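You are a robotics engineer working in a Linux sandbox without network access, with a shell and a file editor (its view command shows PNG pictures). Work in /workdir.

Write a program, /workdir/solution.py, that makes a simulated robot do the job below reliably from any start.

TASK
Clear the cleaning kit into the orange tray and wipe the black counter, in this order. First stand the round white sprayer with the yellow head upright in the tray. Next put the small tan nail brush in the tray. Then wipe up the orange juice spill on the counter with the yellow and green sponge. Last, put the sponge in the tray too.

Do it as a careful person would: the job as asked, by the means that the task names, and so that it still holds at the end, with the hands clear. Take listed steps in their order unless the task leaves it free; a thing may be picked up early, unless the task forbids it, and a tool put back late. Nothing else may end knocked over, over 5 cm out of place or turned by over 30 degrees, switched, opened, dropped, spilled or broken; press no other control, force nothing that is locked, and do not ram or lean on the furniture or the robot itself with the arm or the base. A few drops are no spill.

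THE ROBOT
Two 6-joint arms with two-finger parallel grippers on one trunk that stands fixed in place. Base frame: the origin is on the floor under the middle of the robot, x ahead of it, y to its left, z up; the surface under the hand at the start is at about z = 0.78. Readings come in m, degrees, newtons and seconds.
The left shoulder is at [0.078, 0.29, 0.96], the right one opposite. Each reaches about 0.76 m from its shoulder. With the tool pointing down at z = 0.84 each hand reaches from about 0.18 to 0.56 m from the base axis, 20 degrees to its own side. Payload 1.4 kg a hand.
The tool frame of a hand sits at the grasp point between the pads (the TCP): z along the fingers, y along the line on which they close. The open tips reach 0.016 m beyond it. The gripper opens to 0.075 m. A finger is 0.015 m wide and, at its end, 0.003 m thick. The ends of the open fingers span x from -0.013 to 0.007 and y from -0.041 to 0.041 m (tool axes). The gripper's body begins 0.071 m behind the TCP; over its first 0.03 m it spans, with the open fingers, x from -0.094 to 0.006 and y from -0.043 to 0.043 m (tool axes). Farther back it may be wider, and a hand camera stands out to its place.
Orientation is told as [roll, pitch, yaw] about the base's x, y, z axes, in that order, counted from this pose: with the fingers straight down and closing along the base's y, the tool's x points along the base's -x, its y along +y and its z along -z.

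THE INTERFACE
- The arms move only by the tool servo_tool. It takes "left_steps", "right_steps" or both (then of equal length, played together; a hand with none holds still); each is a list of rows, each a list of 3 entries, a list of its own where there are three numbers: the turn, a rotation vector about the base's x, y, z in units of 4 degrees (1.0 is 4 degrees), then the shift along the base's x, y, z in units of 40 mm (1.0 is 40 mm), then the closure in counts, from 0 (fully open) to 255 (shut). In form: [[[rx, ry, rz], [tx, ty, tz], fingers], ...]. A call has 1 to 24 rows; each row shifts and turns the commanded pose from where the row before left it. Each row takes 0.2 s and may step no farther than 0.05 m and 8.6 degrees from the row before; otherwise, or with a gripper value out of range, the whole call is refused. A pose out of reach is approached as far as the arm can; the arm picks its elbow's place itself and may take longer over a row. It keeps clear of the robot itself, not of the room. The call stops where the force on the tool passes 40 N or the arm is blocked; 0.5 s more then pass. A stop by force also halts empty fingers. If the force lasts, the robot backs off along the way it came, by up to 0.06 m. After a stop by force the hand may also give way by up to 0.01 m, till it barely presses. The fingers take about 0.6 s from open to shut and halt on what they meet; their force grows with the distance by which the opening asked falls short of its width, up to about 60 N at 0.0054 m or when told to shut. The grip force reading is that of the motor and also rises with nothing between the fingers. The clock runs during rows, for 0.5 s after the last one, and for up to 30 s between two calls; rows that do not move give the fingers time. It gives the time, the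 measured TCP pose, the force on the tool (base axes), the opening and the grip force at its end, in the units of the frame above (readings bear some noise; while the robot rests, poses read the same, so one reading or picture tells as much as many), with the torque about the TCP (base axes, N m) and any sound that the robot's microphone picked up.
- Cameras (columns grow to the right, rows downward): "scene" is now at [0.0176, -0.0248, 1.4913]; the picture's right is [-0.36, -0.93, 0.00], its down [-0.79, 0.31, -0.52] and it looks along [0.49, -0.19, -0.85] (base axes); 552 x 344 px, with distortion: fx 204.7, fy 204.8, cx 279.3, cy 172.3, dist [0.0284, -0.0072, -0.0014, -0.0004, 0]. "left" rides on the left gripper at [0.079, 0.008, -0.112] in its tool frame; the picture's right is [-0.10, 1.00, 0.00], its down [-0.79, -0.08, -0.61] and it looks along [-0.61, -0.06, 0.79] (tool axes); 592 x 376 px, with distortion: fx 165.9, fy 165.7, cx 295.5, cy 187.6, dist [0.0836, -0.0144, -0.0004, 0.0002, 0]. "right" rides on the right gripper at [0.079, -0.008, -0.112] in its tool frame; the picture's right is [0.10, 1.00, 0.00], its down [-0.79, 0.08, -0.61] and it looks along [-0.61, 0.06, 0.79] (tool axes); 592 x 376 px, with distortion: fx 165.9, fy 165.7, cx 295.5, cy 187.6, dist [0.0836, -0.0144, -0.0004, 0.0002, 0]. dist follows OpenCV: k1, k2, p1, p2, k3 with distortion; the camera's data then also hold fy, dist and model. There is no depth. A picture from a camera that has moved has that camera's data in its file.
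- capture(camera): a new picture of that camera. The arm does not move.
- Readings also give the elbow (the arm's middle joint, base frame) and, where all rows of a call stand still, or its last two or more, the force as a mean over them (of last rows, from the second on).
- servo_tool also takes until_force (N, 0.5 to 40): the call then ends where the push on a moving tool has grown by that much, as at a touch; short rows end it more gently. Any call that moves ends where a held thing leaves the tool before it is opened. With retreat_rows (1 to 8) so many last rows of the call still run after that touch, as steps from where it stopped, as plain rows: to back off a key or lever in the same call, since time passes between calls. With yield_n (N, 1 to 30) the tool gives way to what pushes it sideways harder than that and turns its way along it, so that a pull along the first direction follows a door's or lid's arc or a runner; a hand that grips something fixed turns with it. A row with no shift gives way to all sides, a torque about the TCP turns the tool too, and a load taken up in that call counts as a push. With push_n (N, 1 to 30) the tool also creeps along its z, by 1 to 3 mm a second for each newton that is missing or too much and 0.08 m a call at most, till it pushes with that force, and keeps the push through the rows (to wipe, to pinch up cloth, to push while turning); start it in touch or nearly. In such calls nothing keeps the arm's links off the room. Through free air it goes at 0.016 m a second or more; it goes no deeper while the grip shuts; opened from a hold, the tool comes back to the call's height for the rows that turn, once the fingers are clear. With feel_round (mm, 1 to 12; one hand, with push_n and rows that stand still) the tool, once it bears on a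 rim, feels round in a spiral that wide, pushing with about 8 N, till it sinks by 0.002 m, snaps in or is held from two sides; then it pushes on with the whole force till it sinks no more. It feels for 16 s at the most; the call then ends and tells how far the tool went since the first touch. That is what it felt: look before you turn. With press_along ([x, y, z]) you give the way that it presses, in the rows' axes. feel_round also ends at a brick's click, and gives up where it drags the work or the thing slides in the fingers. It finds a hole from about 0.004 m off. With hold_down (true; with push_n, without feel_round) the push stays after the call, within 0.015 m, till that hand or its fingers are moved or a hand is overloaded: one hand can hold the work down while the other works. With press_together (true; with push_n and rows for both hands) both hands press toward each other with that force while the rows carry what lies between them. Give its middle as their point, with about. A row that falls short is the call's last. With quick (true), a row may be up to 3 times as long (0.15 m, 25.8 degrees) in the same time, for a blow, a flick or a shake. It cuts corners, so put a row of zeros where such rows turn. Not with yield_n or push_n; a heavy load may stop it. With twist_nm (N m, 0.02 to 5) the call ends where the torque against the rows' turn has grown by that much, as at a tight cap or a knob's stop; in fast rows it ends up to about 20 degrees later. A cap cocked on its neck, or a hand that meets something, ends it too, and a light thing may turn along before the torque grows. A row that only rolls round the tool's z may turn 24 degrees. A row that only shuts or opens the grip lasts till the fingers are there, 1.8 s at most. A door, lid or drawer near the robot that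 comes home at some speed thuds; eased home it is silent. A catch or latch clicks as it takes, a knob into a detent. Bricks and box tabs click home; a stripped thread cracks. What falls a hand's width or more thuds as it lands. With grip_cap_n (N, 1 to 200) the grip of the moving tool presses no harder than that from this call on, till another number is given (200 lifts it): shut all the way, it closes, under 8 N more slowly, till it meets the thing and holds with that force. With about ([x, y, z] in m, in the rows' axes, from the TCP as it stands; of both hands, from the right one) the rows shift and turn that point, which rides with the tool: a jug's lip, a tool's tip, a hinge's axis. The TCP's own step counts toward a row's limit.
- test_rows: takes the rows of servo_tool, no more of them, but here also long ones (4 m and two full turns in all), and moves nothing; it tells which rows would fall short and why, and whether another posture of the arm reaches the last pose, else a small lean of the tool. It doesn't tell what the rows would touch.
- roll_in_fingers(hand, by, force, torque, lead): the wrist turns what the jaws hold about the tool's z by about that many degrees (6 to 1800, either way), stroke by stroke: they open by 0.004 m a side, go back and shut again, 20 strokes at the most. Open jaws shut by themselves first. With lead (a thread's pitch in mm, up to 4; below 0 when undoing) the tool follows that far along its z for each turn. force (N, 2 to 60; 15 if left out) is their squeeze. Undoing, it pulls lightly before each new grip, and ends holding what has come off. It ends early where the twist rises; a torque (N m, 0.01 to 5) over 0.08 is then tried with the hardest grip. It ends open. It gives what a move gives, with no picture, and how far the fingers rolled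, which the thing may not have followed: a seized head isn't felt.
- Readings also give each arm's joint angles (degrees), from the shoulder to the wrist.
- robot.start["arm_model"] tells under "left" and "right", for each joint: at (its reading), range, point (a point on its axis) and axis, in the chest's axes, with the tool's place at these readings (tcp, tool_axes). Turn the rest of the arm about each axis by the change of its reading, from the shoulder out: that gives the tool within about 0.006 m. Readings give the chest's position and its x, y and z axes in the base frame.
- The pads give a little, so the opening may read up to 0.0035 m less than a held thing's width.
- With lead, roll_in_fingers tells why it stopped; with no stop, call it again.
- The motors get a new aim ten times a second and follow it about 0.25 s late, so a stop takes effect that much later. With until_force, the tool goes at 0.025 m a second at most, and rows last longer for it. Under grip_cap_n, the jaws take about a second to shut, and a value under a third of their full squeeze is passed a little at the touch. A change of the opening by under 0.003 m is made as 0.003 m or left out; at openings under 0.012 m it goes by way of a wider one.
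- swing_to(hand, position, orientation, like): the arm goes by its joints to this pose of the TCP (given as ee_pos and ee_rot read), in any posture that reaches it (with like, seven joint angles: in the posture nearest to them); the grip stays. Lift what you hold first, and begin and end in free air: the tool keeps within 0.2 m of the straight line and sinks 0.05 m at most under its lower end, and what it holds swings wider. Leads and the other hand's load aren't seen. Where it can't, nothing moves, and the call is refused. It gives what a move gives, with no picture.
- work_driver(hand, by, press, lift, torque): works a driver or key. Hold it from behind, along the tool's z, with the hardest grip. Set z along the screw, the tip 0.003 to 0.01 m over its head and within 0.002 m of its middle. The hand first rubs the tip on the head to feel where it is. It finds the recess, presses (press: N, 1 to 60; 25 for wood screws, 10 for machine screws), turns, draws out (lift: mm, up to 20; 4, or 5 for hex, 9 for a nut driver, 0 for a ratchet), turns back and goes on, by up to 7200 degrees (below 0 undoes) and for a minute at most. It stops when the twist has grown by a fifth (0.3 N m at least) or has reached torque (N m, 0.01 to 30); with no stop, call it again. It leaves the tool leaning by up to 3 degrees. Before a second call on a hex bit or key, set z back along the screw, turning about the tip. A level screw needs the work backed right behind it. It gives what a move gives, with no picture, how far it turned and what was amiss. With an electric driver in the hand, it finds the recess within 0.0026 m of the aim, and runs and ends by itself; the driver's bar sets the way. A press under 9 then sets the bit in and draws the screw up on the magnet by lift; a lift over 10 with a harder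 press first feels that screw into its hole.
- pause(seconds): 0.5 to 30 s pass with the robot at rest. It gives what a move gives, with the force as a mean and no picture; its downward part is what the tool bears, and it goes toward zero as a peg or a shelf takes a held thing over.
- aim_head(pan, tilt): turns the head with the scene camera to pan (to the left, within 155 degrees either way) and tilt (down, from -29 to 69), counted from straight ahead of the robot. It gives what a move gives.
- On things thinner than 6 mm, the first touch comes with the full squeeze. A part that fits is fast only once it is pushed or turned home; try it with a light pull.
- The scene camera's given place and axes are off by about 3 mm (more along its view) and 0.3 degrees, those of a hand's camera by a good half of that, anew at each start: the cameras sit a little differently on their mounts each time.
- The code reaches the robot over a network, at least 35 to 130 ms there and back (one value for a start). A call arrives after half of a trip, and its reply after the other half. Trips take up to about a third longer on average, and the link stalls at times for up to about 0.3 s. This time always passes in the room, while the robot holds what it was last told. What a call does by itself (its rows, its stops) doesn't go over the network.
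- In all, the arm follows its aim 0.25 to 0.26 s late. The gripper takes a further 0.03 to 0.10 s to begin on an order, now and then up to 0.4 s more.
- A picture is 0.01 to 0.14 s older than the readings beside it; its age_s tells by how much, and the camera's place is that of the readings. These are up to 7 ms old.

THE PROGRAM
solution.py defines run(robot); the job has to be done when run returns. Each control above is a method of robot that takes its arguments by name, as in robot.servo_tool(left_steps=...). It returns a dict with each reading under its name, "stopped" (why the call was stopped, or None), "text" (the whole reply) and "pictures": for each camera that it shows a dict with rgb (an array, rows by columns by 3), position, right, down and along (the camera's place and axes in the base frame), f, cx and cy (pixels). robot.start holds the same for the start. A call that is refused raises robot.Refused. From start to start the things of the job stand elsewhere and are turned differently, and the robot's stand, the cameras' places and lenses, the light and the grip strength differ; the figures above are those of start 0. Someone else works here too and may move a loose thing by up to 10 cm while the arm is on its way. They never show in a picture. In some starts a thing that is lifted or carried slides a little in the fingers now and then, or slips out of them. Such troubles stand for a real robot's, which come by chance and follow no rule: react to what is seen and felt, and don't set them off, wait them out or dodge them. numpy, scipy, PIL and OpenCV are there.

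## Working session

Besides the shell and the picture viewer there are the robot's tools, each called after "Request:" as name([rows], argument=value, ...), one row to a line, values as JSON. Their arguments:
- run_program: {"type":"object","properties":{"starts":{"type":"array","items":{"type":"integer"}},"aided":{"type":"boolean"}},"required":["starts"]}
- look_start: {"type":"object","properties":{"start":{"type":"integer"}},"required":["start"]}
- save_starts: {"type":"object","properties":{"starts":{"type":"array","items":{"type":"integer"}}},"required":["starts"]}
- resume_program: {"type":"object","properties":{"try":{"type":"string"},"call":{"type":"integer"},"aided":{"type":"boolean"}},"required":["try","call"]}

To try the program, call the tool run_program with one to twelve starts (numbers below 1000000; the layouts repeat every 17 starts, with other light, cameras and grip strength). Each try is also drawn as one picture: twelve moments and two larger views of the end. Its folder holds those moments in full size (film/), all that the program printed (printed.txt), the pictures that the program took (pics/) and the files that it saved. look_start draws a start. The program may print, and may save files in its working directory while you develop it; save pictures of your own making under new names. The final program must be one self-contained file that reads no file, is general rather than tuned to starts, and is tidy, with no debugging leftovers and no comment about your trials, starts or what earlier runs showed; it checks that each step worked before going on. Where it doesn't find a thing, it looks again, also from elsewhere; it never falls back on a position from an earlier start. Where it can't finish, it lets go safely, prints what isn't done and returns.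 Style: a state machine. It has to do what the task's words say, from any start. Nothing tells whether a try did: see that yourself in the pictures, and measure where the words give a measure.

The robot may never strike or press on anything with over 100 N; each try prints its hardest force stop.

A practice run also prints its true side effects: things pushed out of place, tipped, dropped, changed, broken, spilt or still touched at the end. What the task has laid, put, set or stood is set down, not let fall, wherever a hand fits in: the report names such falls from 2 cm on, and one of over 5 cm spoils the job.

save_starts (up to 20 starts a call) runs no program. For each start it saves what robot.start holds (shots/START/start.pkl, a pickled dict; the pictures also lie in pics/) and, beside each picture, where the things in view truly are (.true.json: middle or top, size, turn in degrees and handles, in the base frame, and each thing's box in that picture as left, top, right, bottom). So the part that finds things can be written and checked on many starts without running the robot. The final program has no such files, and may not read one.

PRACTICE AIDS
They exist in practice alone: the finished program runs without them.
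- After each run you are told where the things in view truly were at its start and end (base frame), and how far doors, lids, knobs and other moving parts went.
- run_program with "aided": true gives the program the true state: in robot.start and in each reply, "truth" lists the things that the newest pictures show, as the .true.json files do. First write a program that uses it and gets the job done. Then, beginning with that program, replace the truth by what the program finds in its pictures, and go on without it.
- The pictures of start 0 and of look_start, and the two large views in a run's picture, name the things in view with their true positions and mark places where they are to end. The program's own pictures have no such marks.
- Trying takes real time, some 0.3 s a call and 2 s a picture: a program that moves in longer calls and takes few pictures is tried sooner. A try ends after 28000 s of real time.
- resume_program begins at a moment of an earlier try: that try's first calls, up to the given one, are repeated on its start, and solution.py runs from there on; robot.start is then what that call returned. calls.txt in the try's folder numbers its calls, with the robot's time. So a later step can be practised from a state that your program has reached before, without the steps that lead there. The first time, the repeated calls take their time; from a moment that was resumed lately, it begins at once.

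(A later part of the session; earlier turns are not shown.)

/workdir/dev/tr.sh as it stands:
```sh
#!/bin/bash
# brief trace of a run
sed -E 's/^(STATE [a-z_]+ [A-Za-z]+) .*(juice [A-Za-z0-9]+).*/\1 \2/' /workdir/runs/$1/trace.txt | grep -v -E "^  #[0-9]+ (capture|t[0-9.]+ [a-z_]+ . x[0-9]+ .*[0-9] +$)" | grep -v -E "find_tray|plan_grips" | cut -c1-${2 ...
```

View /workdir/viz/a.png

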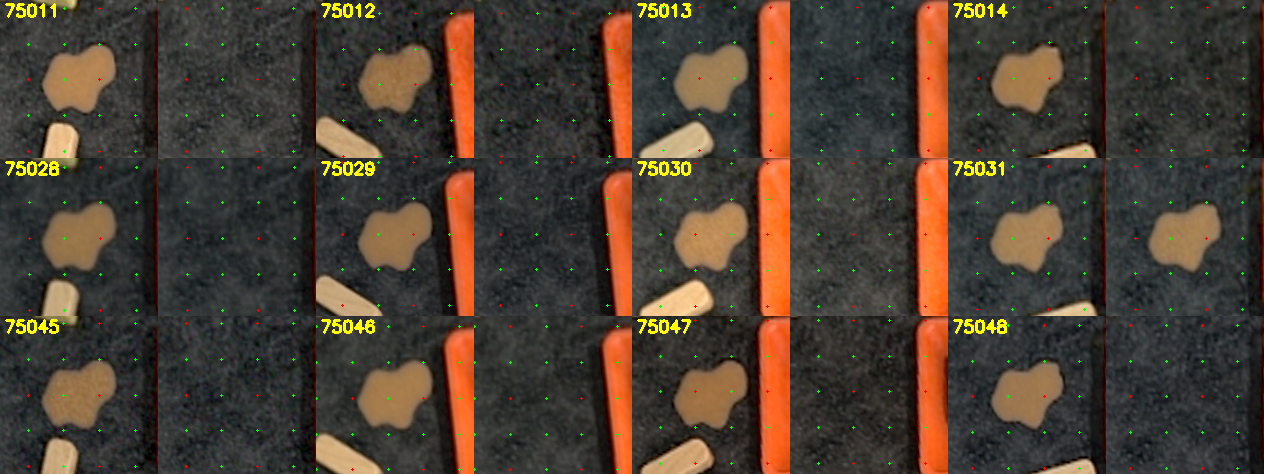

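Request:
run_program(starts=[75031,86000,86001,86002,86003,86004,86005,86006,86007,86008,86009,86010])

```text
start 75031: the program ran to its end; ended at 223 s after 171 calls; force stops 0; side effects: none; picture: runs/035_start75031/film.png
truly, at the start (base frame, m): water sprayer middle [0.46, -0.27, 0.851], turned -90.0 degrees; tray top [0.47, -0.03, 0.784], turned -90.0 degrees; nail brush middle [0.365, 0.174, 0.797], turned 106.0 degrees; sponge middle [0.707, 0.194, 0.796]; yellow spray head middle [0.46, -0.254, 0.88], turned -90.0 degrees; red trigger middle [0.46, -0.231, 0.924], turned to -0.0 degrees (shut 0.0, open 20.0); orange tray middle [0.47, -0.03, 0.809], turned -90.0 degrees
truly, at the end (base frame, m): water sprayer middle [0.501, -0.095, 0.855], turned -149.0 degrees; tray top [0.47, -0.03, 0.784], turned -90.0 degrees; nail brush middle [0.432, -0.013, 0.801], turned 105.0 degrees; sponge middle [0.5, 0.017, 0.8]
truly, parts that move: red trigger turns from 0 (shut) to 20 (open) degrees: -0 at the start, -0 to -0 on the way, -0 at the end; bathroom cleaner trigger turns from 0 (shut) to 20 (open) degrees: -0 at the start, -0 to -0 on the way, -0 at the end; top counter drawer slides from 0 (shut) to 420 (open) mm: 0 at the start, 0 to 0 on the way, 0 at the end; left cupboard door turns from 0 (shut) to 100 (open) degrees: 0 at the start, 0 to 0 on the way, 0 at the end
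Setback in grasp: the sprayer has slid in the fingers
Done: the counter is wiped and the kit is in the tray.

start 86000: the program ran to its end; ended at 174 s after 119 calls; force stops 0; side effects: none; picture: runs/035_start86000/film.png
truly, at the start (base frame, m): water sprayer middle [0.36, -0.27, 0.851], turned -90.0 degrees; tray top [0.349, -0.038, 0.784], turned -95.0 degrees; nail brush middle [0.265, 0.282, 0.797], turned -112.0 degrees; sponge middle [0.553, 0.2, 0.796]; orange tray middle [0.349, -0.038, 0.809], turned -95.0 degrees; red trigger middle [0.36, -0.231, 0.924], turned to -0.0 degrees (shut 0.0, open 20.0); yellow spray head middle [0.36, -0.254, 0.88], turned -90.0 degrees; checked cloth middle [0.578, -0.184, 0.792], its own corners [[0.625, -0.123, 0.781], [0.501, -0.095, 0.781], [0.506, -0.281, 0.781], [0.618, -0.243, 0.781]], 52% lying open; red-striped cloth middle [0.615, 0.015, 0.781], its own corners [[0.504, 0.104, 0.782], [0.515, -0.089, 0.782], [0.725, -0.07, 0.781], [0.712, 0.12, 0.782]], 97% lying open; empty soap carton middle [0.556, 0.384, 0.797], turned -104.0 degrees
truly, at the end (base frame, m): water sprayer middle [0.377, -0.107, 0.855], turned -138.0 degrees; tray top [0.349, -0.038, 0.784], turned -95.0 degrees; nail brush middle [0.398, 0.011, 0.801], turned 85.0 degrees; sponge middle [0.32, -0.006, 0.8]; laundry capsule middle [0.541, 0.533, 0.794], turned 4.0 degrees; empty soap carton middle [0.556, 0.384, 0.797], turned -104.0 degrees; laundry capsule middle [0.539, 0.576, 0.794], turned -2.0 degrees; yellow spray head middle [0.389, -0.096, 0.884], turned -138.0 degrees; capsule box middle [0.57, 0.555, 0.8], turned -90.0 degrees; laundry capsule middle [0.601, 0.534, 0.794], turned -4.0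 degrees; red trigger middle [0.406, -0.081, 0.928], turned to -0.0 degrees (shut 0.0, open 20.0); laundry capsule middle [0.6, 0.577, 0.794], turned 3.0 degrees
truly, parts that move: red trigger turns from 0 (shut) to 20 (open) degrees: -0 at the start, -0 to -0 on the way, -0 at the end; bathroom cleaner trigger turns from 0 (shut) to 20 (open) degrees: -0 at the start, -0 to -0 on the way, -0 at the end; top counter drawer slides from 0 (shut) to 420 (open) mm: 0 at the start, 0 to 0 on the way, 0 at the end; middle counter drawer slides from 0 (shut) to 420 (open) mm: 0 at the start, 0 to 0 on the way, 0 at the end; left cupboard door turns from 0 (shut) to 100 (open) degrees: 0 at the start, 0 to 0 on the way, 0 at the end
Done: the counter is wiped and the kit is in the tray.

start 86001: the program ran to its end; ended at 191 s after 126 calls; force stops 0; side effects: none; picture: runs/035_start86001/film.png
truly, at the start (base frame, m): water sprayer middle [0.41, -0.27, 0.851], turned -90.0 degrees; tray top [0.42, -0.03, 0.784], turned -90.0 degrees; nail brush middle [0.323, 0.173, 0.797], turned -165.0 degrees; sponge middle [0.597, 0.253, 0.796]; red trigger middle [0.41, -0.231, 0.924], turned to -0.0 degrees (shut 0.0, open 20.0); yellow spray head middle [0.41, -0.254, 0.88], turned -90.0 degrees; orange tray middle [0.42, -0.03, 0.809], turned -90.0 degrees; empty soap carton middle [0.606, 0.384, 0.797], turned -104.0 degrees; red-striped cloth middle [0.665, 0.015, 0.781], its own corners [[0.554, 0.104, 0.782], [0.565, -0.089, 0.782], [0.775, -0.07, 0.781], [0.762, 0.12, 0.782]], 97% lying open; checked cloth middle [0.628, -0.184, 0.792], its own corners [[0.675, -0.123, 0.781], [0.551, -0.095, 0.781], [0.556, -0.281, 0.781], [0.668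, -0.243, 0.781]], 52% lying open
truly, at the end (base frame, m): water sprayer middle [0.452, -0.097, 0.855], turned -149.0 degrees; tray top [0.42, -0.03, 0.784], turned -90.0 degrees; nail brush middle [0.377, -0.012, 0.801], turned 90.0 degrees; sponge middle [0.455, 0.012, 0.8]; laundry capsule middle [0.591, 0.533, 0.794], turned 4.0 degrees; laundry capsule middle [0.589, 0.576, 0.794], turned -2.0 degrees; empty soap carton middle [0.606, 0.384, 0.797], turned -104.0 degrees; capsule box middle [0.62, 0.555, 0.8], turned -90.0 degrees; yellow spray head middle [0.466, -0.088, 0.884], turned -149.0 degrees
truly, parts that move: red trigger turns from 0 (shut) to 20 (open) degrees: -0 at the start, -0 to -0 on the way, -0 at the end; bathroom cleaner trigger turns from 0 (shut) to 20 (open) degrees: -0 at the start, -0 to -0 on the way, -0 at the end; top counter drawer slides from 0 (shut) to 420 (open) mm: 0 at the start, 0 to 0 on the way, 0 at the end; left cupboard door turns from 0 (shut) to 100 (open) degrees: 0 at the start, 0 to 0 on the way, 0 at the end
Done: the counter is wiped and the kit is in the tray.

start 86002: the program ran to its end; ended at 192 s after 146 calls; force stops 0; side effects: none; picture: runs/035_start86002/film.png
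truly, at the start (base frame, m): water sprayer middle [0.46, -0.27, 0.851], turned -90.0 degrees; tray top [0.47, -0.03, 0.784], turned -90.0 degrees; nail brush middle [0.37, 0.178, 0.797], turned 138.0 degrees; sponge middle [0.642, 0.262, 0.796]; yellow spray head middle [0.46, -0.254, 0.88], turned -90.0 degrees; red trigger middle [0.46, -0.231, 0.924], turned to -0.0 degrees (shut 0.0, open 20.0); orange tray middle [0.47, -0.03, 0.809], turned -90.0 degrees
truly, at the end (base frame, m): water sprayer middle [0.505, -0.096, 0.855], turned -145.0 degrees; tray top [0.47, -0.03, 0.784], turned -90.0 degrees; nail brush middle [0.427, -0.03, 0.801], turned 90.0 degrees; sponge middle [0.504, 0.007, 0.8]
truly, parts that move: red trigger turns from 0 (shut) to 20 (open) degrees: -0 at the start, -0 to -0 on the way, -0 at the end; bathroom cleaner trigger turns from 0 (shut) to 20 (open) degrees: -0 at the start, -0 to -0 on the way, -0 at the end; top counter drawer slides from 0 (shut) to 420 (open) mm: 0 at the start, 0 to 0 on the way, 0 at the end; left cupboard door turns from 0 (shut) to 100 (open) degrees: 0 at the start, 0 to 0 on the way, 0 at the end
Done: the counter is wiped and the kit is in the tray.

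start 86003: the program ran to its end; ended at 210 s after 152 calls; force stops 0; side effects: none; picture: runs/035_start86003/film.png
truly, at the start (base frame, m): water sprayer middle [0.46, -0.27, 0.851], turned -90.0 degrees; tray top [0.443, -0.057, 0.784], turned 4.0 degrees; nail brush middle [0.44, 0.14, 0.797], turned -15.0 degrees; sponge middle [0.664, 0.201, 0.796]; yellow spray head middle [0.46, -0.254, 0.88], turned -90.0 degrees; red trigger middle [0.46, -0.231, 0.924], turned to -0.0 degrees (shut 0.0, open 20.0); orange tray middle [0.443, -0.057, 0.809], turned 4.0 degrees
truly, at the end (base frame, m): water sprayer middle [0.51, -0.091, 0.855], turned -142.0 degrees; tray top [0.443, -0.057, 0.784], turned 4.0 degrees; nail brush middle [0.423, -0.011, 0.801], turned 4.0 degrees; sponge middle [0.412, -0.088, 0.8]
truly, parts that move: red trigger turns from 0 (shut) to 20 (open) degrees: -0 at the start, -0 to -0 on the way, -0 at the end; bathroom cleaner trigger turns from 0 (shut) to 20 (open) degrees: -0 at the start, -0 to -0 on the way, -0 at the end; top counter drawer slides from 0 (shut) to 420 (open) mm: 0 at the start, 0 to 0 on the way, 0 at the end; left cupboard door turns from 0 (shut) to 100 (open) degrees: 0 at the start, 0 to 0 on the way, 0 at the end
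Done: the counter is wiped and the kit is in the tray.

start 86004: the program ran to its end; ended at 178 s after 121 calls; force stops 0; side effects: none; picture: runs/035_start86004/film.png
truly, at the start (base frame, m): water sprayer middle [0.46, -0.22, 0.851], turned -90.0 degrees; tray top [0.439, 0.004, 0.784], turned 80.0 degrees; nail brush middle [0.355, 0.317, 0.797], turned 108.0 degrees; sponge middle [0.619, 0.256, 0.796]; yellow spray head middle [0.46, -0.204, 0.88], turned -90.0 degrees; red trigger middle [0.46, -0.181, 0.924], turned to -0.0 degrees (shut 0.0, open 20.0); orange tray middle [0.439, 0.004, 0.809], turned 80.0 degrees; empty soap carton middle [0.656, 0.434, 0.797], turned -104.0 degrees
truly, at the end (base frame, m): water sprayer middle [0.46, -0.069, 0.855], turned -143.0 degrees; tray top [0.439, 0.004, 0.784], turned 80.0 degrees; nail brush middle [0.493, 0.042, 0.801], turned 95.0 degrees; sponge middle [0.416, 0.026, 0.8]
truly, parts that move: red trigger turns from 0 (shut) to 20 (open) degrees: -0 at the start, -0 to -0 on the way, -0 at the end; bathroom cleaner trigger turns from 0 (shut) to 20 (open) degrees: -0 at the start, -0 to -0 on the way, -0 at the end; top counter drawer slides from 0 (shut) to 420 (open) mm: 0 at the start, 0 to 0 on the way, 0 at the end; middle counter drawer slides from 0 (shut) to 420 (open) mm: 0 at the start, 0 to 0 on the way, 0 at the end; left cupboard door turns from 0 (shut) to 100 (open) degrees: 0 at the start, 0 to 0 on the way, 0 at the end
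Done: the counter is wiped and the kit is in the tray.

start 86005: the program ran to its end; ended at 194 s after 135 calls; force stops 0; side effects: none; picture: runs/035_start86005/film.png
truly, at the start (base frame, m): water sprayer middle [0.46, -0.27, 0.851], turned -90.0 degrees; tray top [0.47, -0.03, 0.784], turned -90.0 degrees; nail brush middle [0.385, 0.258, 0.797], turned 98.0 degrees; sponge middle [0.623, 0.195, 0.796]; yellow spray head middle [0.46, -0.254, 0.88], turned -90.0 degrees; red trigger middle [0.46, -0.231, 0.924], turned to -0.0 degrees (shut 0.0, open 20.0); orange tray middle [0.47, -0.03, 0.809], turned -90.0 degrees
truly, at the end (base frame, m): water sprayer middle [0.504, -0.1, 0.855], turned -141.0 degrees; tray top [0.47, -0.03, 0.784], turned -90.0 degrees; nail brush middle [0.421, -0.048, 0.801], turned 90.0 degrees; sponge middle [0.494, 0.009, 0.8]
truly, parts that move: red trigger turns from 0 (shut) to 20 (open) degrees: -0 at the start, -0 to -0 on the way, -0 at the end; bathroom cleaner trigger turns from 0 (shut) to 20 (open) degrees: -0 at the start, -0 to -0 on the way, -0 at the end; top counter drawer slides from 0 (shut) to 420 (open) mm: 0 at the start, 0 to 0 on the way, 0 at the end; left cupboard door turns from 0 (shut) to 100 (open) degrees: 0 at the start, 0 to 0 on the way, 0 at the end
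Setback in grasp: the nail brush has been moved
Done: the counter is wiped and the kit is in the tray.

start 86006: the program ran to its end; ended at 187 s after 125 calls; force stops 0; side effects: none; picture: runs/035_start86006/film.png
truly, at the start (base frame, m): water sprayer middle [0.36, -0.22, 0.851], turned -90.0 degrees; tray top [0.33, 0.014, 0.784], turned 90.0 degrees; nail brush middle [0.297, 0.327, 0.797], turned -120.0 degrees; sponge middle [0.564, 0.228, 0.796]; red trigger middle [0.36, -0.181, 0.924], turned to -0.0 degrees (shut 0.0, open 20.0); orange tray middle [0.33, 0.014, 0.809], turned 90.0 degrees; yellow spray head middle [0.36, -0.204, 0.88], turned -90.0 degrees; checked cloth middle [0.578, -0.134, 0.792], its own corners [[0.625, -0.073, 0.781], [0.501, -0.045, 0.781], [0.506, -0.231, 0.781], [0.618, -0.193, 0.781]], 52% lying open; red-striped cloth middle [0.615, 0.065, 0.781], its own corners [[0.504, 0.154, 0.782], [0.515, -0.039, 0.782], [0.725, -0.02, 0.781], [0.712, 0.17, 0.782]], 97% lying open
truly, at the end (base frame, m): water sprayer middle [0.364, -0.049, 0.855], turned -149.0 degrees; tray top [0.33, 0.014, 0.784], turned 90.0 degrees; nail brush middle [0.377, 0.061, 0.801], turned 91.0 degrees; sponge middle [0.302, 0.046, 0.8]; empty soap carton middle [0.556, 0.434, 0.797], turned -104.0 degrees; laundry capsule middle [0.541, 0.583, 0.794], turned 4.0 degrees; laundry capsule middle [0.539, 0.626, 0.794], turned -2.0 degrees; capsule box middle [0.57, 0.605, 0.8], turned -90.0 degrees; laundry capsule middle [0.601, 0.584, 0.794], turned -4.0 degrees; yellow spray head middle [0.377, -0.04, 0.884], turned -149.0 degrees; laundry capsule middle [0.6, 0.627, 0.794], turned 3.0 degrees; top counter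 drawer middle [0.454, 0.415, 0.63], slid to 0.0 (shut 0.0, open 0.42)
truly, parts that move: red trigger turns from 0 (shut) to 20 (open) degrees: -0 at the start, -0 to -0 on the way, -0 at the end; top counter drawer slides from 0 (shut) to 420 (open) mm: 0 at the start, 0 to 0 on the way, 0 at the end; bathroom cleaner trigger turns from 0 (shut) to 20 (open) degrees: -0 at the start, -0 to -0 on the way, -0 at the end; middle counter drawer slides from 0 (shut) to 420 (open) mm: 0 at the start, 0 to 0 on the way, 0 at the end; left cupboard door turns from 0 (shut) to 100 (open) degrees: 0 at the start, 0 to 0 on the way, 0 at the end
Done: the counter is wiped and the kit is in the tray.

start 86007: the program ran to its end; ended at 212 s after 150 calls; force stops 0; side effects: none; picture: runs/035_start86007/film.png
truly, at the start (base frame, m): water sprayer middle [0.46, -0.22, 0.851], turned -90.0 degrees; tray top [0.449, 0.029, 0.784], turned 89.0 degrees; nail brush middle [0.366, 0.311, 0.797], turned 7.0 degrees; sponge middle [0.678, 0.272, 0.796]; yellow spray head middle [0.46, -0.204, 0.88], turned -90.0 degrees; red trigger middle [0.46, -0.181, 0.924], turned to -0.0 degrees (shut 0.0, open 20.0); orange tray middle [0.449, 0.029, 0.809], turned 89.0 degrees
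truly, at the end (base frame, m): water sprayer middle [0.482, -0.035, 0.855], turned -151.0 degrees; tray top [0.449, 0.029, 0.784], turned 89.0 degrees; nail brush middle [0.494, 0.072, 0.801], turned -90.0 degrees; sponge middle [0.419, 0.067, 0.8]
truly, parts that move: red trigger turns from 0 (shut) to 20 (open) degrees: -0 at the start, -0 to -0 on the way, -0 at the end; bathroom cleaner trigger turns from 0 (shut) to 20 (open) degrees: -0 at the start, -0 to -0 on the way, -0 at the end; top counter drawer slides from 0 (shut) to 420 (open) mm: 0 at the start, 0 to 0 on the way, 0 at the end; middle counter drawer slides from 0 (shut) to 420 (open) mm: 0 at the start, 0 to 0 on the way, 0 at the end; left cupboard door turns from 0 (shut) to 100 (open) degrees: 0 at the start, 0 to 0 on the way, 0 at the end
Done: the counter is wiped and the kit is in the tray.

start 86008: the program ran to its end; ended at 224 s after 152 calls; force stops 0; side effects: none; picture: runs/035_start86008/film.png
truly, at the start (base frame, m): water sprayer middle [0.41, -0.32, 0.851], turned -90.0 degrees; tray top [0.414, -0.068, 0.784], turned -98.0 degrees; nail brush middle [0.328, 0.16, 0.797], turned -142.0 degrees; sponge middle [0.618, 0.197, 0.796]; red trigger middle [0.41, -0.281, 0.924], turned to -0.0 degrees (shut 0.0, open 20.0); yellow spray head middle [0.41, -0.304, 0.88], turned -90.0 degrees; orange tray middle [0.414, -0.068, 0.809], turned -98.0 degrees; checked cloth middle [0.628, -0.234, 0.792], its own corners [[0.675, -0.173, 0.781], [0.551, -0.145, 0.781], [0.556, -0.331, 0.781], [0.668, -0.293, 0.781]], 52% lying open; empty soap carton middle [0.606, 0.334, 0.797], turned -104.0 degrees; red-striped cloth middle [0.665, -0.035, 0.781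], its own corners [[0.554, 0.054, 0.782], [0.565, -0.139, 0.782], [0.775, -0.12, 0.781], [0.762, 0.07, 0.782]], 97% lying open
truly, at the end (base frame, m): water sprayer middle [0.436, -0.14, 0.855], turned -155.0 degrees; tray top [0.414, -0.068, 0.784], turned -98.0 degrees; nail brush middle [0.462, -0.028, 0.801], turned 83.0 degrees; sponge middle [0.392, -0.022, 0.8]; yellow spray head middle [0.451, -0.134, 0.884], turned -155.0 degrees; laundry capsule middle [0.591, 0.483, 0.794], turned 4.0 degrees; laundry capsule middle [0.589, 0.526, 0.794], turned -2.0 degrees; red trigger middle [0.472, -0.124, 0.928], turned to -0.0 degrees (shut 0.0, open 20.0); capsule box middle [0.62, 0.505, 0.8], turned -90.0 degrees; empty soap carton middle [0.606, 0.334, 0.797], turned -104.0 degrees
truly, parts that move: red trigger turns from 0 (shut) to 20 (open) degrees: -0 at the start, -0 to -0 on the way, -0 at the end; bathroom cleaner trigger turns from 0 (shut) to 20 (open) degrees: -0 at the start, -0 to -0 on the way, -0 at the end; top counter drawer slides from 0 (shut) to 420 (open) mm: 0 at the start, 0 to 0 on the way, 0 at the end; middle counter drawer slides from 0 (shut) to 420 (open) mm: 0 at the start, 0 to 0 on the way, 0 at the end; left cupboard door turns from 0 (shut) to 100 (open) degrees: 0 at the start, 0 to 0 on the way, 0 at the end
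Done: the counter is wiped and the kit is in the tray.

start 86009: the program ran to its end; ended at 182 s after 126 calls; force stops 0; side effects: none; picture: runs/035_start86009/film.png
truly, at the start (base frame, m): water sprayer middle [0.41, -0.22, 0.851], turned -90.0 degrees; tray top [0.384, 0.058, 0.784], turned -83.0 degrees; nail brush middle [0.321, 0.291, 0.797], turned 177.0 degrees; sponge middle [0.574, 0.251, 0.796]; yellow spray head middle [0.41, -0.204, 0.88], turned -90.0 degrees; red trigger middle [0.41, -0.181, 0.924], turned to -0.0 degrees (shut 0.0, open 20.0); orange tray middle [0.384, 0.058, 0.809], turned -83.0 degrees; empty soap carton middle [0.606, 0.434, 0.797], turned -104.0 degrees
truly, at the end (base frame, m): water sprayer middle [0.425, -0.003, 0.855], turned -144.0 degrees; tray top [0.384, 0.058, 0.784], turned -83.0 degrees; nail brush middle [0.343, 0.075, 0.801], turned 97.0 degrees; sponge middle [0.421, 0.112, 0.8]; empty soap carton middle [0.606, 0.434, 0.797], turned -104.0 degrees; laundry capsule middle [0.591, 0.583, 0.794], turned 4.0 degrees; laundry capsule middle [0.589, 0.626, 0.794], turned -2.0 degrees
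truly, parts that move: red trigger turns from 0 (shut) to 20 (open) degrees: -0 at the start, -0 to -0 on the way, -0 at the end; bathroom cleaner trigger turns from 0 (shut) to 20 (open) degrees: -0 at the start, -0 to -0 on the way, -0 at the end; top counter drawer slides from 0 (shut) to 420 (open) mm: 0 at the start, 0 to 0 on the way, 0 at the end; middle counter drawer slides from 0 (shut) to 420 (open) mm: 0 at the start, 0 to 0 on the way, 0 at the end; left cupboard door turns from 0 (shut) to 100 (open) degrees: 0 at the start, 0 to 0 on the way, 0 at the end
Done: the counter is wiped and the kit is in the tray.

start 86010: the program ran to its end; ended at 390 s after 384 calls; force stops 0; side effects: sponge was laid on the spill, not wiped over it; picture: runs/035_start86010/film.png
truly, at the start (base frame, m): water sprayer middle [0.36, -0.27, 0.851], turned -90.0 degrees; tray top [0.37, -0.03, 0.784], turned -90.0 degrees; nail brush middle [0.277, 0.25, 0.797], turned 168.0 degrees; sponge middle [0.548, 0.256, 0.796]; red trigger middle [0.36, -0.231, 0.924], turned to -0.0 degrees (shut 0.0, open 20.0); yellow spray head middle [0.36, -0.254, 0.88], turned -90.0 degrees; orange tray middle [0.37, -0.03, 0.809], turned -90.0 degrees; empty soap carton middle [0.556, 0.384, 0.797], turned -104.0 degrees; checked cloth middle [0.578, -0.184, 0.792], its own corners [[0.625, -0.123, 0.781], [0.501, -0.095, 0.781], [0.506, -0.281, 0.781], [0.618, -0.243, 0.781]], 52% lying open; top counter drawer middle [0.454, 0.365, 0.63], slid to 0.0 (shut 0.0, open 0.42); red-striped cloth middle [0.615, 0.015, 0.781], its own corners [[0.504, 0.104, 0.782], [0.515, -0.089, 0.782], [0.725, -0.07, 0.781], [0.712, 0.12, 0.782]], 97% lying open; laundry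 capsule middle [0.541, 0.533, 0.794], turned 4.0 degrees; bathroom cleaner trigger middle [0.743, 0.204, 1.005], turned to -0.0 degrees (shut 0.0, open 20.0)
truly, at the end (base frame, m): water sprayer middle [0.407, -0.094, 0.855], turned -149.0 degrees; tray top [0.37, -0.03, 0.784], turned -90.0 degrees; nail brush middle [0.277, 0.25, 0.797], turned 168.0 degrees; sponge middle [0.548, 0.256, 0.796]; laundry capsule middle [0.541, 0.533, 0.794], turned 4.0 degrees; laundry capsule middle [0.539, 0.576, 0.794], turned -2.0 degrees; empty soap carton middle [0.556, 0.384, 0.797], turned -104.0 degrees; yellow spray head middle [0.421, -0.086, 0.884], turned -149.0 degrees; capsule box middle [0.57, 0.555, 0.8], turned -90.0 degrees; laundry capsule middle [0.601, 0.534, 0.794], turned -4.0 degrees; red trigger middle [0.44, -0.074, 0.928], turned to -0.0 degrees (shut 0.0, open 20.0); laundry capsule middle [0.6, 0.577, 0.794], turned 3.0 degrees
truly, parts that move: red trigger turns from 0 (shut) to 20 (open) degrees: -0 at the start, -0 to -0 on the way, -0 at the end; top counter drawer slides from 0 (shut) to 420 (open) mm: 0 at the start, 0 to 0 on the way, 0 at the end; bathroom cleaner trigger turns from 0 (shut) to 20 (open) degrees: -0 at the start, -0 to -0 on the way, -0 at the end
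Setback in grasp: the fingers have missed the nail brush
Setback in grasp: the fingers have missed the nail brush
Setback in grasp: the fingers have missed the nail brush
Setback in grasp: the fingers have missed the nail brush
Setback in grasp: the fingers have missed the nail brush
Setback in grasp: the fingers have missed the nail brush
Setback in grasp: the fingers have missed the nail brush
Setback in grasp: the fingers have missed the nail brush
Setback in grasp: the fingers have missed the nail brush
Setback in grasp: the fingers have missed the nail brush
Setback in grasp: the fingers have missed the nail brush
Setback in grasp: the fingers have missed the nail brush
Not done: put the nail brush in the tray; wipe up the juice; put the sponge in the tray
```

```bash
cd /workdir; bash dev/tr.sh 035_start86010 190 | sed -n 1,80p; sed -n 55,66p runs/035_start86010/calls.txt | cut -c1-300
```

```text
STATE survey None juice None
STATE choose None juice 469
STATE calibrate Sprayer juice 469
    calibrate (np.True_, array([0.2687, 0.0668, 0.2044, 4.8183, 2.1234, 0.0347]), array([ 0.0217,  0.0065, -0.0061]))
STATE reach Sprayer juice 469
    look_closely Sprayer(0.359 -0.272 0.781 y91 t0)
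STATE grasp Sprayer juice 469
  #17 t32.1 servo r x4  [0.3602, -0.3367, 0.978] [-7.3, -30.3, 93.9] [3.7, -0.7, 2.0] 0.0599 0.1   err -0.9 -0.0 0.0
    look_closely Sprayer(0.358 -0.272 0.781 y90 t0)
  #19 t33.5 servo r x3  [0.3581, -0.3107, 0.9699] [-6.5, -30.7, 93.6] [5.9, -3.5, 2.0] 0.0599 0.0   err 1.0 0.8 -0.9
    look_closely Sprayer(0.359 -0.270 0.782 y89 t0)
  #21 t34.4 servo r x1  [0.359, -0.3021, 0.9685] [-6.1, -30.9, 92.4] [2.7, -0.9, 1.4] 0.0599 0.0   err 0.9 0.1 -0.2
  #22 t35.2 servo r x1  [0.3594, -0.2938, 0.9661] [-6.2, -31.0, 92.1] [4.0, -1.4, 1.9] 0.0599 0.0   err 0.1 -0.3 0.9
  #23 t36.0 servo r x1  [0.3588, -0.2877, 0.9655] [-6.1, -31.6, 92.1] [3.5, -0.9, 2.0] 0.0599 0.0   err -0.1 0.3 -0.6
  #24 t36.7 servo r x1  [0.3592, -0.2815, 0.963] [-6.3, -31.7, 92.3] [3.6, -1.7, 1.8] 0.0599 0.1   err 0.8 -0.1 -0.4
  #25 t37.5 servo r x1  [0.3593, -0.2718, 0.9608] [-6.0, -31.5, 92.2] [4.5, -1.5, 1.7] 0.0599 0.1   err -1.2 -0.2 1.0
  #28 t41.1 servo r x4  [0.357, -0.2717, 0.9816] [-5.2, -31.6, 91.7] [-0.2, -0.8, -3.5] 0.02 52.3   err 1.4 2.1 3.8
    find_held (array([ 0.8633, -1.4743,  0.1381]), array([-0.0022, -0.0013,  0.0012]))
STATE stow Sprayer juice 469
    plan_spot (0.409 -0.091 0.784 y30 t0)
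    find_held (array([ 0.2008,  0.7095, -0.1727]), array([ 0.001 ,  0.0001, -0.0012]))
  #33 t49.1 servo r x7  [0.401, -0.087, 0.9951] [3.5, -36.0, 28.9] [3.6, 2.8, 0.3] 0.02 51.7   err 1.5 -0.9 -1.5
    find_held (array([-0.1474, -0.3094, -0.4459]), array([-0.0013, -0.    ,  0.0012]))
  #35 t50.4 servo r x2  [0.4006, -0.0865, 0.9825] [3.4, -35.9, 28.7] [1.1, -1.1, 0.6] 0.02 51.6   err 1.0 -0.3 -0.2
    find_held (array([-0.0636, -0.1967,  0.228 ]), array([-0.0005,  0.0002,  0.0003]))
  #37 t52.3 servo r x5  [0.4027, -0.0843, 0.9708] [2.8, -36.7, 29.4] [3.0, 1.5, 4.7] 0.02 52.2   err -4.5 0.4 -2.5
  #39 t55.6 servo r x6  [0.3522, -0.1114, 0.9908] [3.1, -37.7, 29.2] [4.6, 1.8, 2.5] 0.05 0.1   err -1.9 1.5 -1.7
STATE survey Sprayer juice 469
STATE choose Sprayer juice 468
STATE calibrate Brush juice 468
    calibrate (np.True_, array([-0.2322, -0.396 , -0.1294, -3.7994, -1.2395, -1.8166]), array([-0.011 , -0.0016, -0.0076]))
STATE reach Brush juice 468
  #50 t73.8 servo l x14  [0.2598, 0.2584, 0.8858] [0.3, -17.2, -9.0] [3.6, -2.4, 1.8] 0.0622 0.1  ["left hand out of reach, approached as far as the arm can: row 13 (row 13: the arm would me
    look_closely Brush(0.278 0.250 0.775 y168 t0)
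STATE grasp Brush juice 468
  #52 t74.7 servo l x4  [0.2598, 0.2585, 0.8857] [0.3, -17.2, -8.9] [4.1, -1.7, 3.0] 0.0622 0.0  ["left hand out of reach, approached as far as the arm can: row 1 (row 1: the arm would meet 
  #53 t75.5 servo l x4  [0.2598, 0.2585, 0.8857] [0.3, -17.2, -8.9] [3.8, -1.7, 3.1] 0.0622 0.1  ["left hand out of reach, approached as far as the arm can: row 1 (row 1: the arm would meet 
  #54 t76.3 servo l x4  [0.2598, 0.2585, 0.8857] [0.3, -17.2, -8.9] [4.2, -1.3, 2.8] 0.0622 0.0  ["left hand out of reach, approached as far as the arm can: row 1 (row 1: the arm would meet 
    look_closely Brush(0.278 0.250 0.774 y168 t0)
  #56 t77.2 servo l x5  [0.2598, 0.2585, 0.8857] [0.3, -17.2, -8.9] [3.6, -2.2, 1.6] 0.0622 0.1  ["left hand out of reach, approached as far as the arm can: row 1 (row 1: the arm would meet 
  #57 t78.1 servo l x5  [0.2599, 0.2586, 0.8857] [0.3, -17.2, -8.9] [4.3, -2.4, 2.4] 0.0622 0.0  ["left hand out of reach, approached as far as the arm can: row 1 (row 1: the arm would meet 
  #58 t78.9 servo l x5  [0.2599, 0.2586, 0.8857] [0.3, -17.2, -8.9] [4.0, -2.5, 3.0] 0.0622 0.0  ["left hand out of reach, approached as far as the arm can: row 1 (row 1: the arm would meet 
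  #59 t79.7 servo l x6  [0.2599, 0.2586, 0.8857] [0.3, -17.2, -8.9] [3.4, -2.2, 2.5] 0.0622 0.1  ["left hand out of reach, approached as far as the arm can: row 1 (row 1: the arm would meet 
  #60 t80.5 servo l x6  [0.2599, 0.2586, 0.8857] [0.3, -17.2, -8.9] [4.6, -2.0, 1.8] 0.0622 0.1  ["left hand out of reach, approached as far as the arm can: row 1 (row 1: the arm would meet 
  #61 t81.2 servo l x6  [0.2599, 0.2586, 0.8857] [0.3, -17.2, -8.9] [3.4, -2.3, 2.2] 0.0622 0.0  ["left hand out of reach, approached as far as the arm can: row 1 (row 1: the arm would meet 
  #62 t82.0 servo l x6  [0.2599, 0.2586, 0.8857] [0.3, -17.2, -8.9] [3.8, -1.8, 2.0] 0.0622 0.0  ["left hand out of reach, approached as far as the arm can: row 1 (row 1: the arm would meet 
  #63 t82.9 servo l x6  [0.2599, 0.2586, 0.8857] [0.3, -17.2, -8.9] [4.0, -2.5, 3.0] 0.0622 0.0  ["left hand out of reach, approached as far as the arm can: row 1 (row 1: the arm would meet 
  #64 t83.7 servo l x6  [0.2599, 0.2586, 0.8857] [0.3, -17.2, -8.9] [4.4, -2.3, 2.1] 0.0622 0.0  ["left hand out of reach, approached as far as the arm can: row 1 (row 1: the arm would meet 
  #65 t84.5 servo l x7  [0.2599, 0.2586, 0.8857] [0.3, -17.2, -8.9] [3.5, -1.1, 1.7] 0.0622 0.0  ["left hand out of reach, approached as far as the arm can: row 1 (row 1: the arm would meet 
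  #66 t85.3 servo l x7  [0.2599, 0.2586, 0.8857] [0.3, -17.2, -8.9] [3.9, -2.0, 2.6] 0.0622 0.0  ["left hand out of reach, approached as far as the arm can: row 1 (row 1: the arm would meet 
  #67 t86.1 servo l x7  [0.2599, 0.2586, 0.8857] [0.3, -17.2, -8.9] [5.1, -2.0, 2.2] 0.0622 0.0  ["left hand out of reach, approached as far as the arm can: row 1 (row 1: the arm would meet 
  #68 t86.8 servo l x7  [0.2599, 0.2586, 0.8857] [0.3, -17.2, -8.9] [4.9, -2.2, 2.6] 0.0622 0.0  ["left hand out of reach, approached as far as the arm can: row 1 (row 1: the arm would meet 
  #69 t87.6 servo l x7  [0.2599, 0.2586, 0.8857] [0.3, -17.2, -8.9] [3.5, -1.4, 2.5] 0.0622 0.1  ["left hand out of reach, approached as far as the arm can: row 1 (row 1: the arm would meet 
  #70 t88.4 servo l x7  [0.2599, 0.2586, 0.8857] [0.3, -17.2, -8.9] [3.8, -2.4, 1.4] 0.0622 0.0  ["left hand out of reach, approached as far as the arm can: row 1 (row 1: the arm would meet 
SETBACK the fingers have missed the nail brush
STATE recover Brush juice 468
  #74 t94.3 servo l x6  [0.2303, 0.2665, 0.95] [0.3, -17.3, -9.3] [-0.4, -1.4, -4.1] 0.0485 0.0   err 5.9 1.9 -1.0
STATE survey Brush juice 468
STATE choose Brush juice 469
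STATE reach Brush juice 469
  #78 t100.8 servo l x11  [0.2605, 0.272, 0.8886] [0.3, -16.8, -7.4] [5.0, 0.8, 4.2] 0.0625 0.1  ["left hand out of reach, approached as far as the arm can: row 10 (row 10: the arm would mee
    look_closely Brush(0.278 0.249 0.773 y168 t0)
STATE grasp Brush juice 469
  #80 t101.7 servo l x5  [0.2605, 0.272, 0.8885] [0.3, -16.8, -7.4] [6.3, 0.4, 3.3] 0.0625 0.0  ["left hand out of reach, approached as far as the arm can: row 1 (row 1: the arm would meet t
  #81 t102.4 servo l x5  [0.2605, 0.272, 0.8885] [0.3, -16.8, -7.4] [5.8, 0.9, 3.5] 0.0625 0.1  ["left hand out of reach, approached as far as the arm can: row 1 (row 1: the arm would meet t
  #82 t103.2 servo l x5  [0.2605, 0.272, 0.8886] [0.3, -16.8, -7.5] [4.7, 1.0, 3.5] 0.0625 0.0  ["left hand out of reach, approached as far as the arm can: row 1 (row 1: the arm would meet t
    look_closely Brush(0.278 0.249 0.774 y168 t0)
  #84 t104.2 servo l x5  [0.2605, 0.272, 0.8886] [0.3, -16.8, -7.5] [5.7, -0.1, 4.6] 0.0625 0.1  ["left hand out of reach, approached as far as the arm can: row 1 (row 1: the arm would meet 
  #85 t104.9 servo l x5  [0.2605, 0.272, 0.8886] [0.3, -16.8, -7.5] [5.6, 1.2, 3.2] 0.0625 0.1  ["left hand out of reach, approached as far as the arm can: row 1 (row 1: the arm would meet t
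  #86 t105.7 servo l x5  [0.2605, 0.2719, 0.8886] [0.3, -16.8, -7.5] [5.9, 0.8, 3.7] 0.0625 0.0  ["left hand out of reach, approached as far as the arm can: row 1 (row 1: the arm would meet 
  #87 t106.5 servo l x6  [0.2605, 0.2719, 0.8886] [0.3, -16.8, -7.5] [5.9, 0.7, 4.2] 0.0625 0.1  ["left hand out of reach, approached as far as the arm can: row 1 (row 1: the arm would meet 
  #88 t107.3 servo l x6  [0.2605, 0.2719, 0.8886] [0.3, -16.8, -7.5] [5.3, 0.6, 3.2] 0.0625 0.0  ["left hand out of reach, approached as far as the arm can: row 1 (row 1: the arm would meet 
  #89 t108.0 servo l x6  [0.2605, 0.2719, 0.8886] [0.3, -16.8, -7.5] [6.1, 0.8, 3.4] 0.0625 0.1  ["left hand out of reach, approached as far as the arm can: row 1 (row 1: the arm would meet 
  #90 t108.8 servo l x7  [0.2605, 0.2719, 0.8886] [0.3, -16.8, -7.5] [5.2, 1.3, 3.9] 0.0625 0.1  ["left hand out of reach, approached as far as the arm can: row 1 (row 1: the arm would meet 
  #91 t109.6 servo l x7  [0.2605, 0.2719, 0.8886] [0.3, -16.8, -7.5] [5.9, 1.5, 3.6] 0.0625 0.1  ["left hand out of reach, approached as far as the arm can: row 1 (row 1: the arm would meet 
  #92 t110.4 servo l x7  [0.2605, 0.2719, 0.8886] [0.3, -16.8, -7.5] [5.6, 0.3, 3.2] 0.0625 0.0  ["left hand out of reach, approached as far as the arm can: row 1 (row 1: the arm would meet 
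  #93 t111.2 servo l x7  [0.2605, 0.2719, 0.8886] [0.3, -16.8, -7.5] [5.9, 0.9, 2.9] 0.0625 0.1  ["left hand out of reach, approached as far as the arm can: row 1 (row 1: the arm would meet 
  #94 t112.0 servo l x7  [0.2605, 0.2719, 0.8886] [0.3, -16.8, -7.5] [4.6, 0.5, 3.3] 0.0625 0.0  ["left hand out of reach, approached as far as the arm can: row 1 (row 1: the arm would meet 
  #95 t112.7 servo l x7  [0.2606, 0.2718, 0.8886] [0.3, -16.8, -7.5] [5.7, 1.9, 4.0] 0.0625 0.0  ["left hand out of reach, approached as far as the arm can: row 1 (row 1: the arm would meet 
  #96 t113.5 servo l x8  [0.2606, 0.2718, 0.8886] [0.3, -16.8, -7.5] [5.4, 0.3, 3.8] 0.0625 0.1  ["left hand out of reach, approached as far as the arm can: row 1 (row 1: the arm would meet 
55 76.4 s capture
56 77.2 s servo_tool
57 78.1 s servo_tool
58 78.9 s servo_tool
59 79.7 s servo_tool
60 80.5 s servo_tool
61 81.2 s servo_tool
62 82.0 s servo_tool
63 82.9 s servo_tool
64 83.7 s servo_tool
65 84.5 s servo_tool
66 85.3 s servo_tool
```

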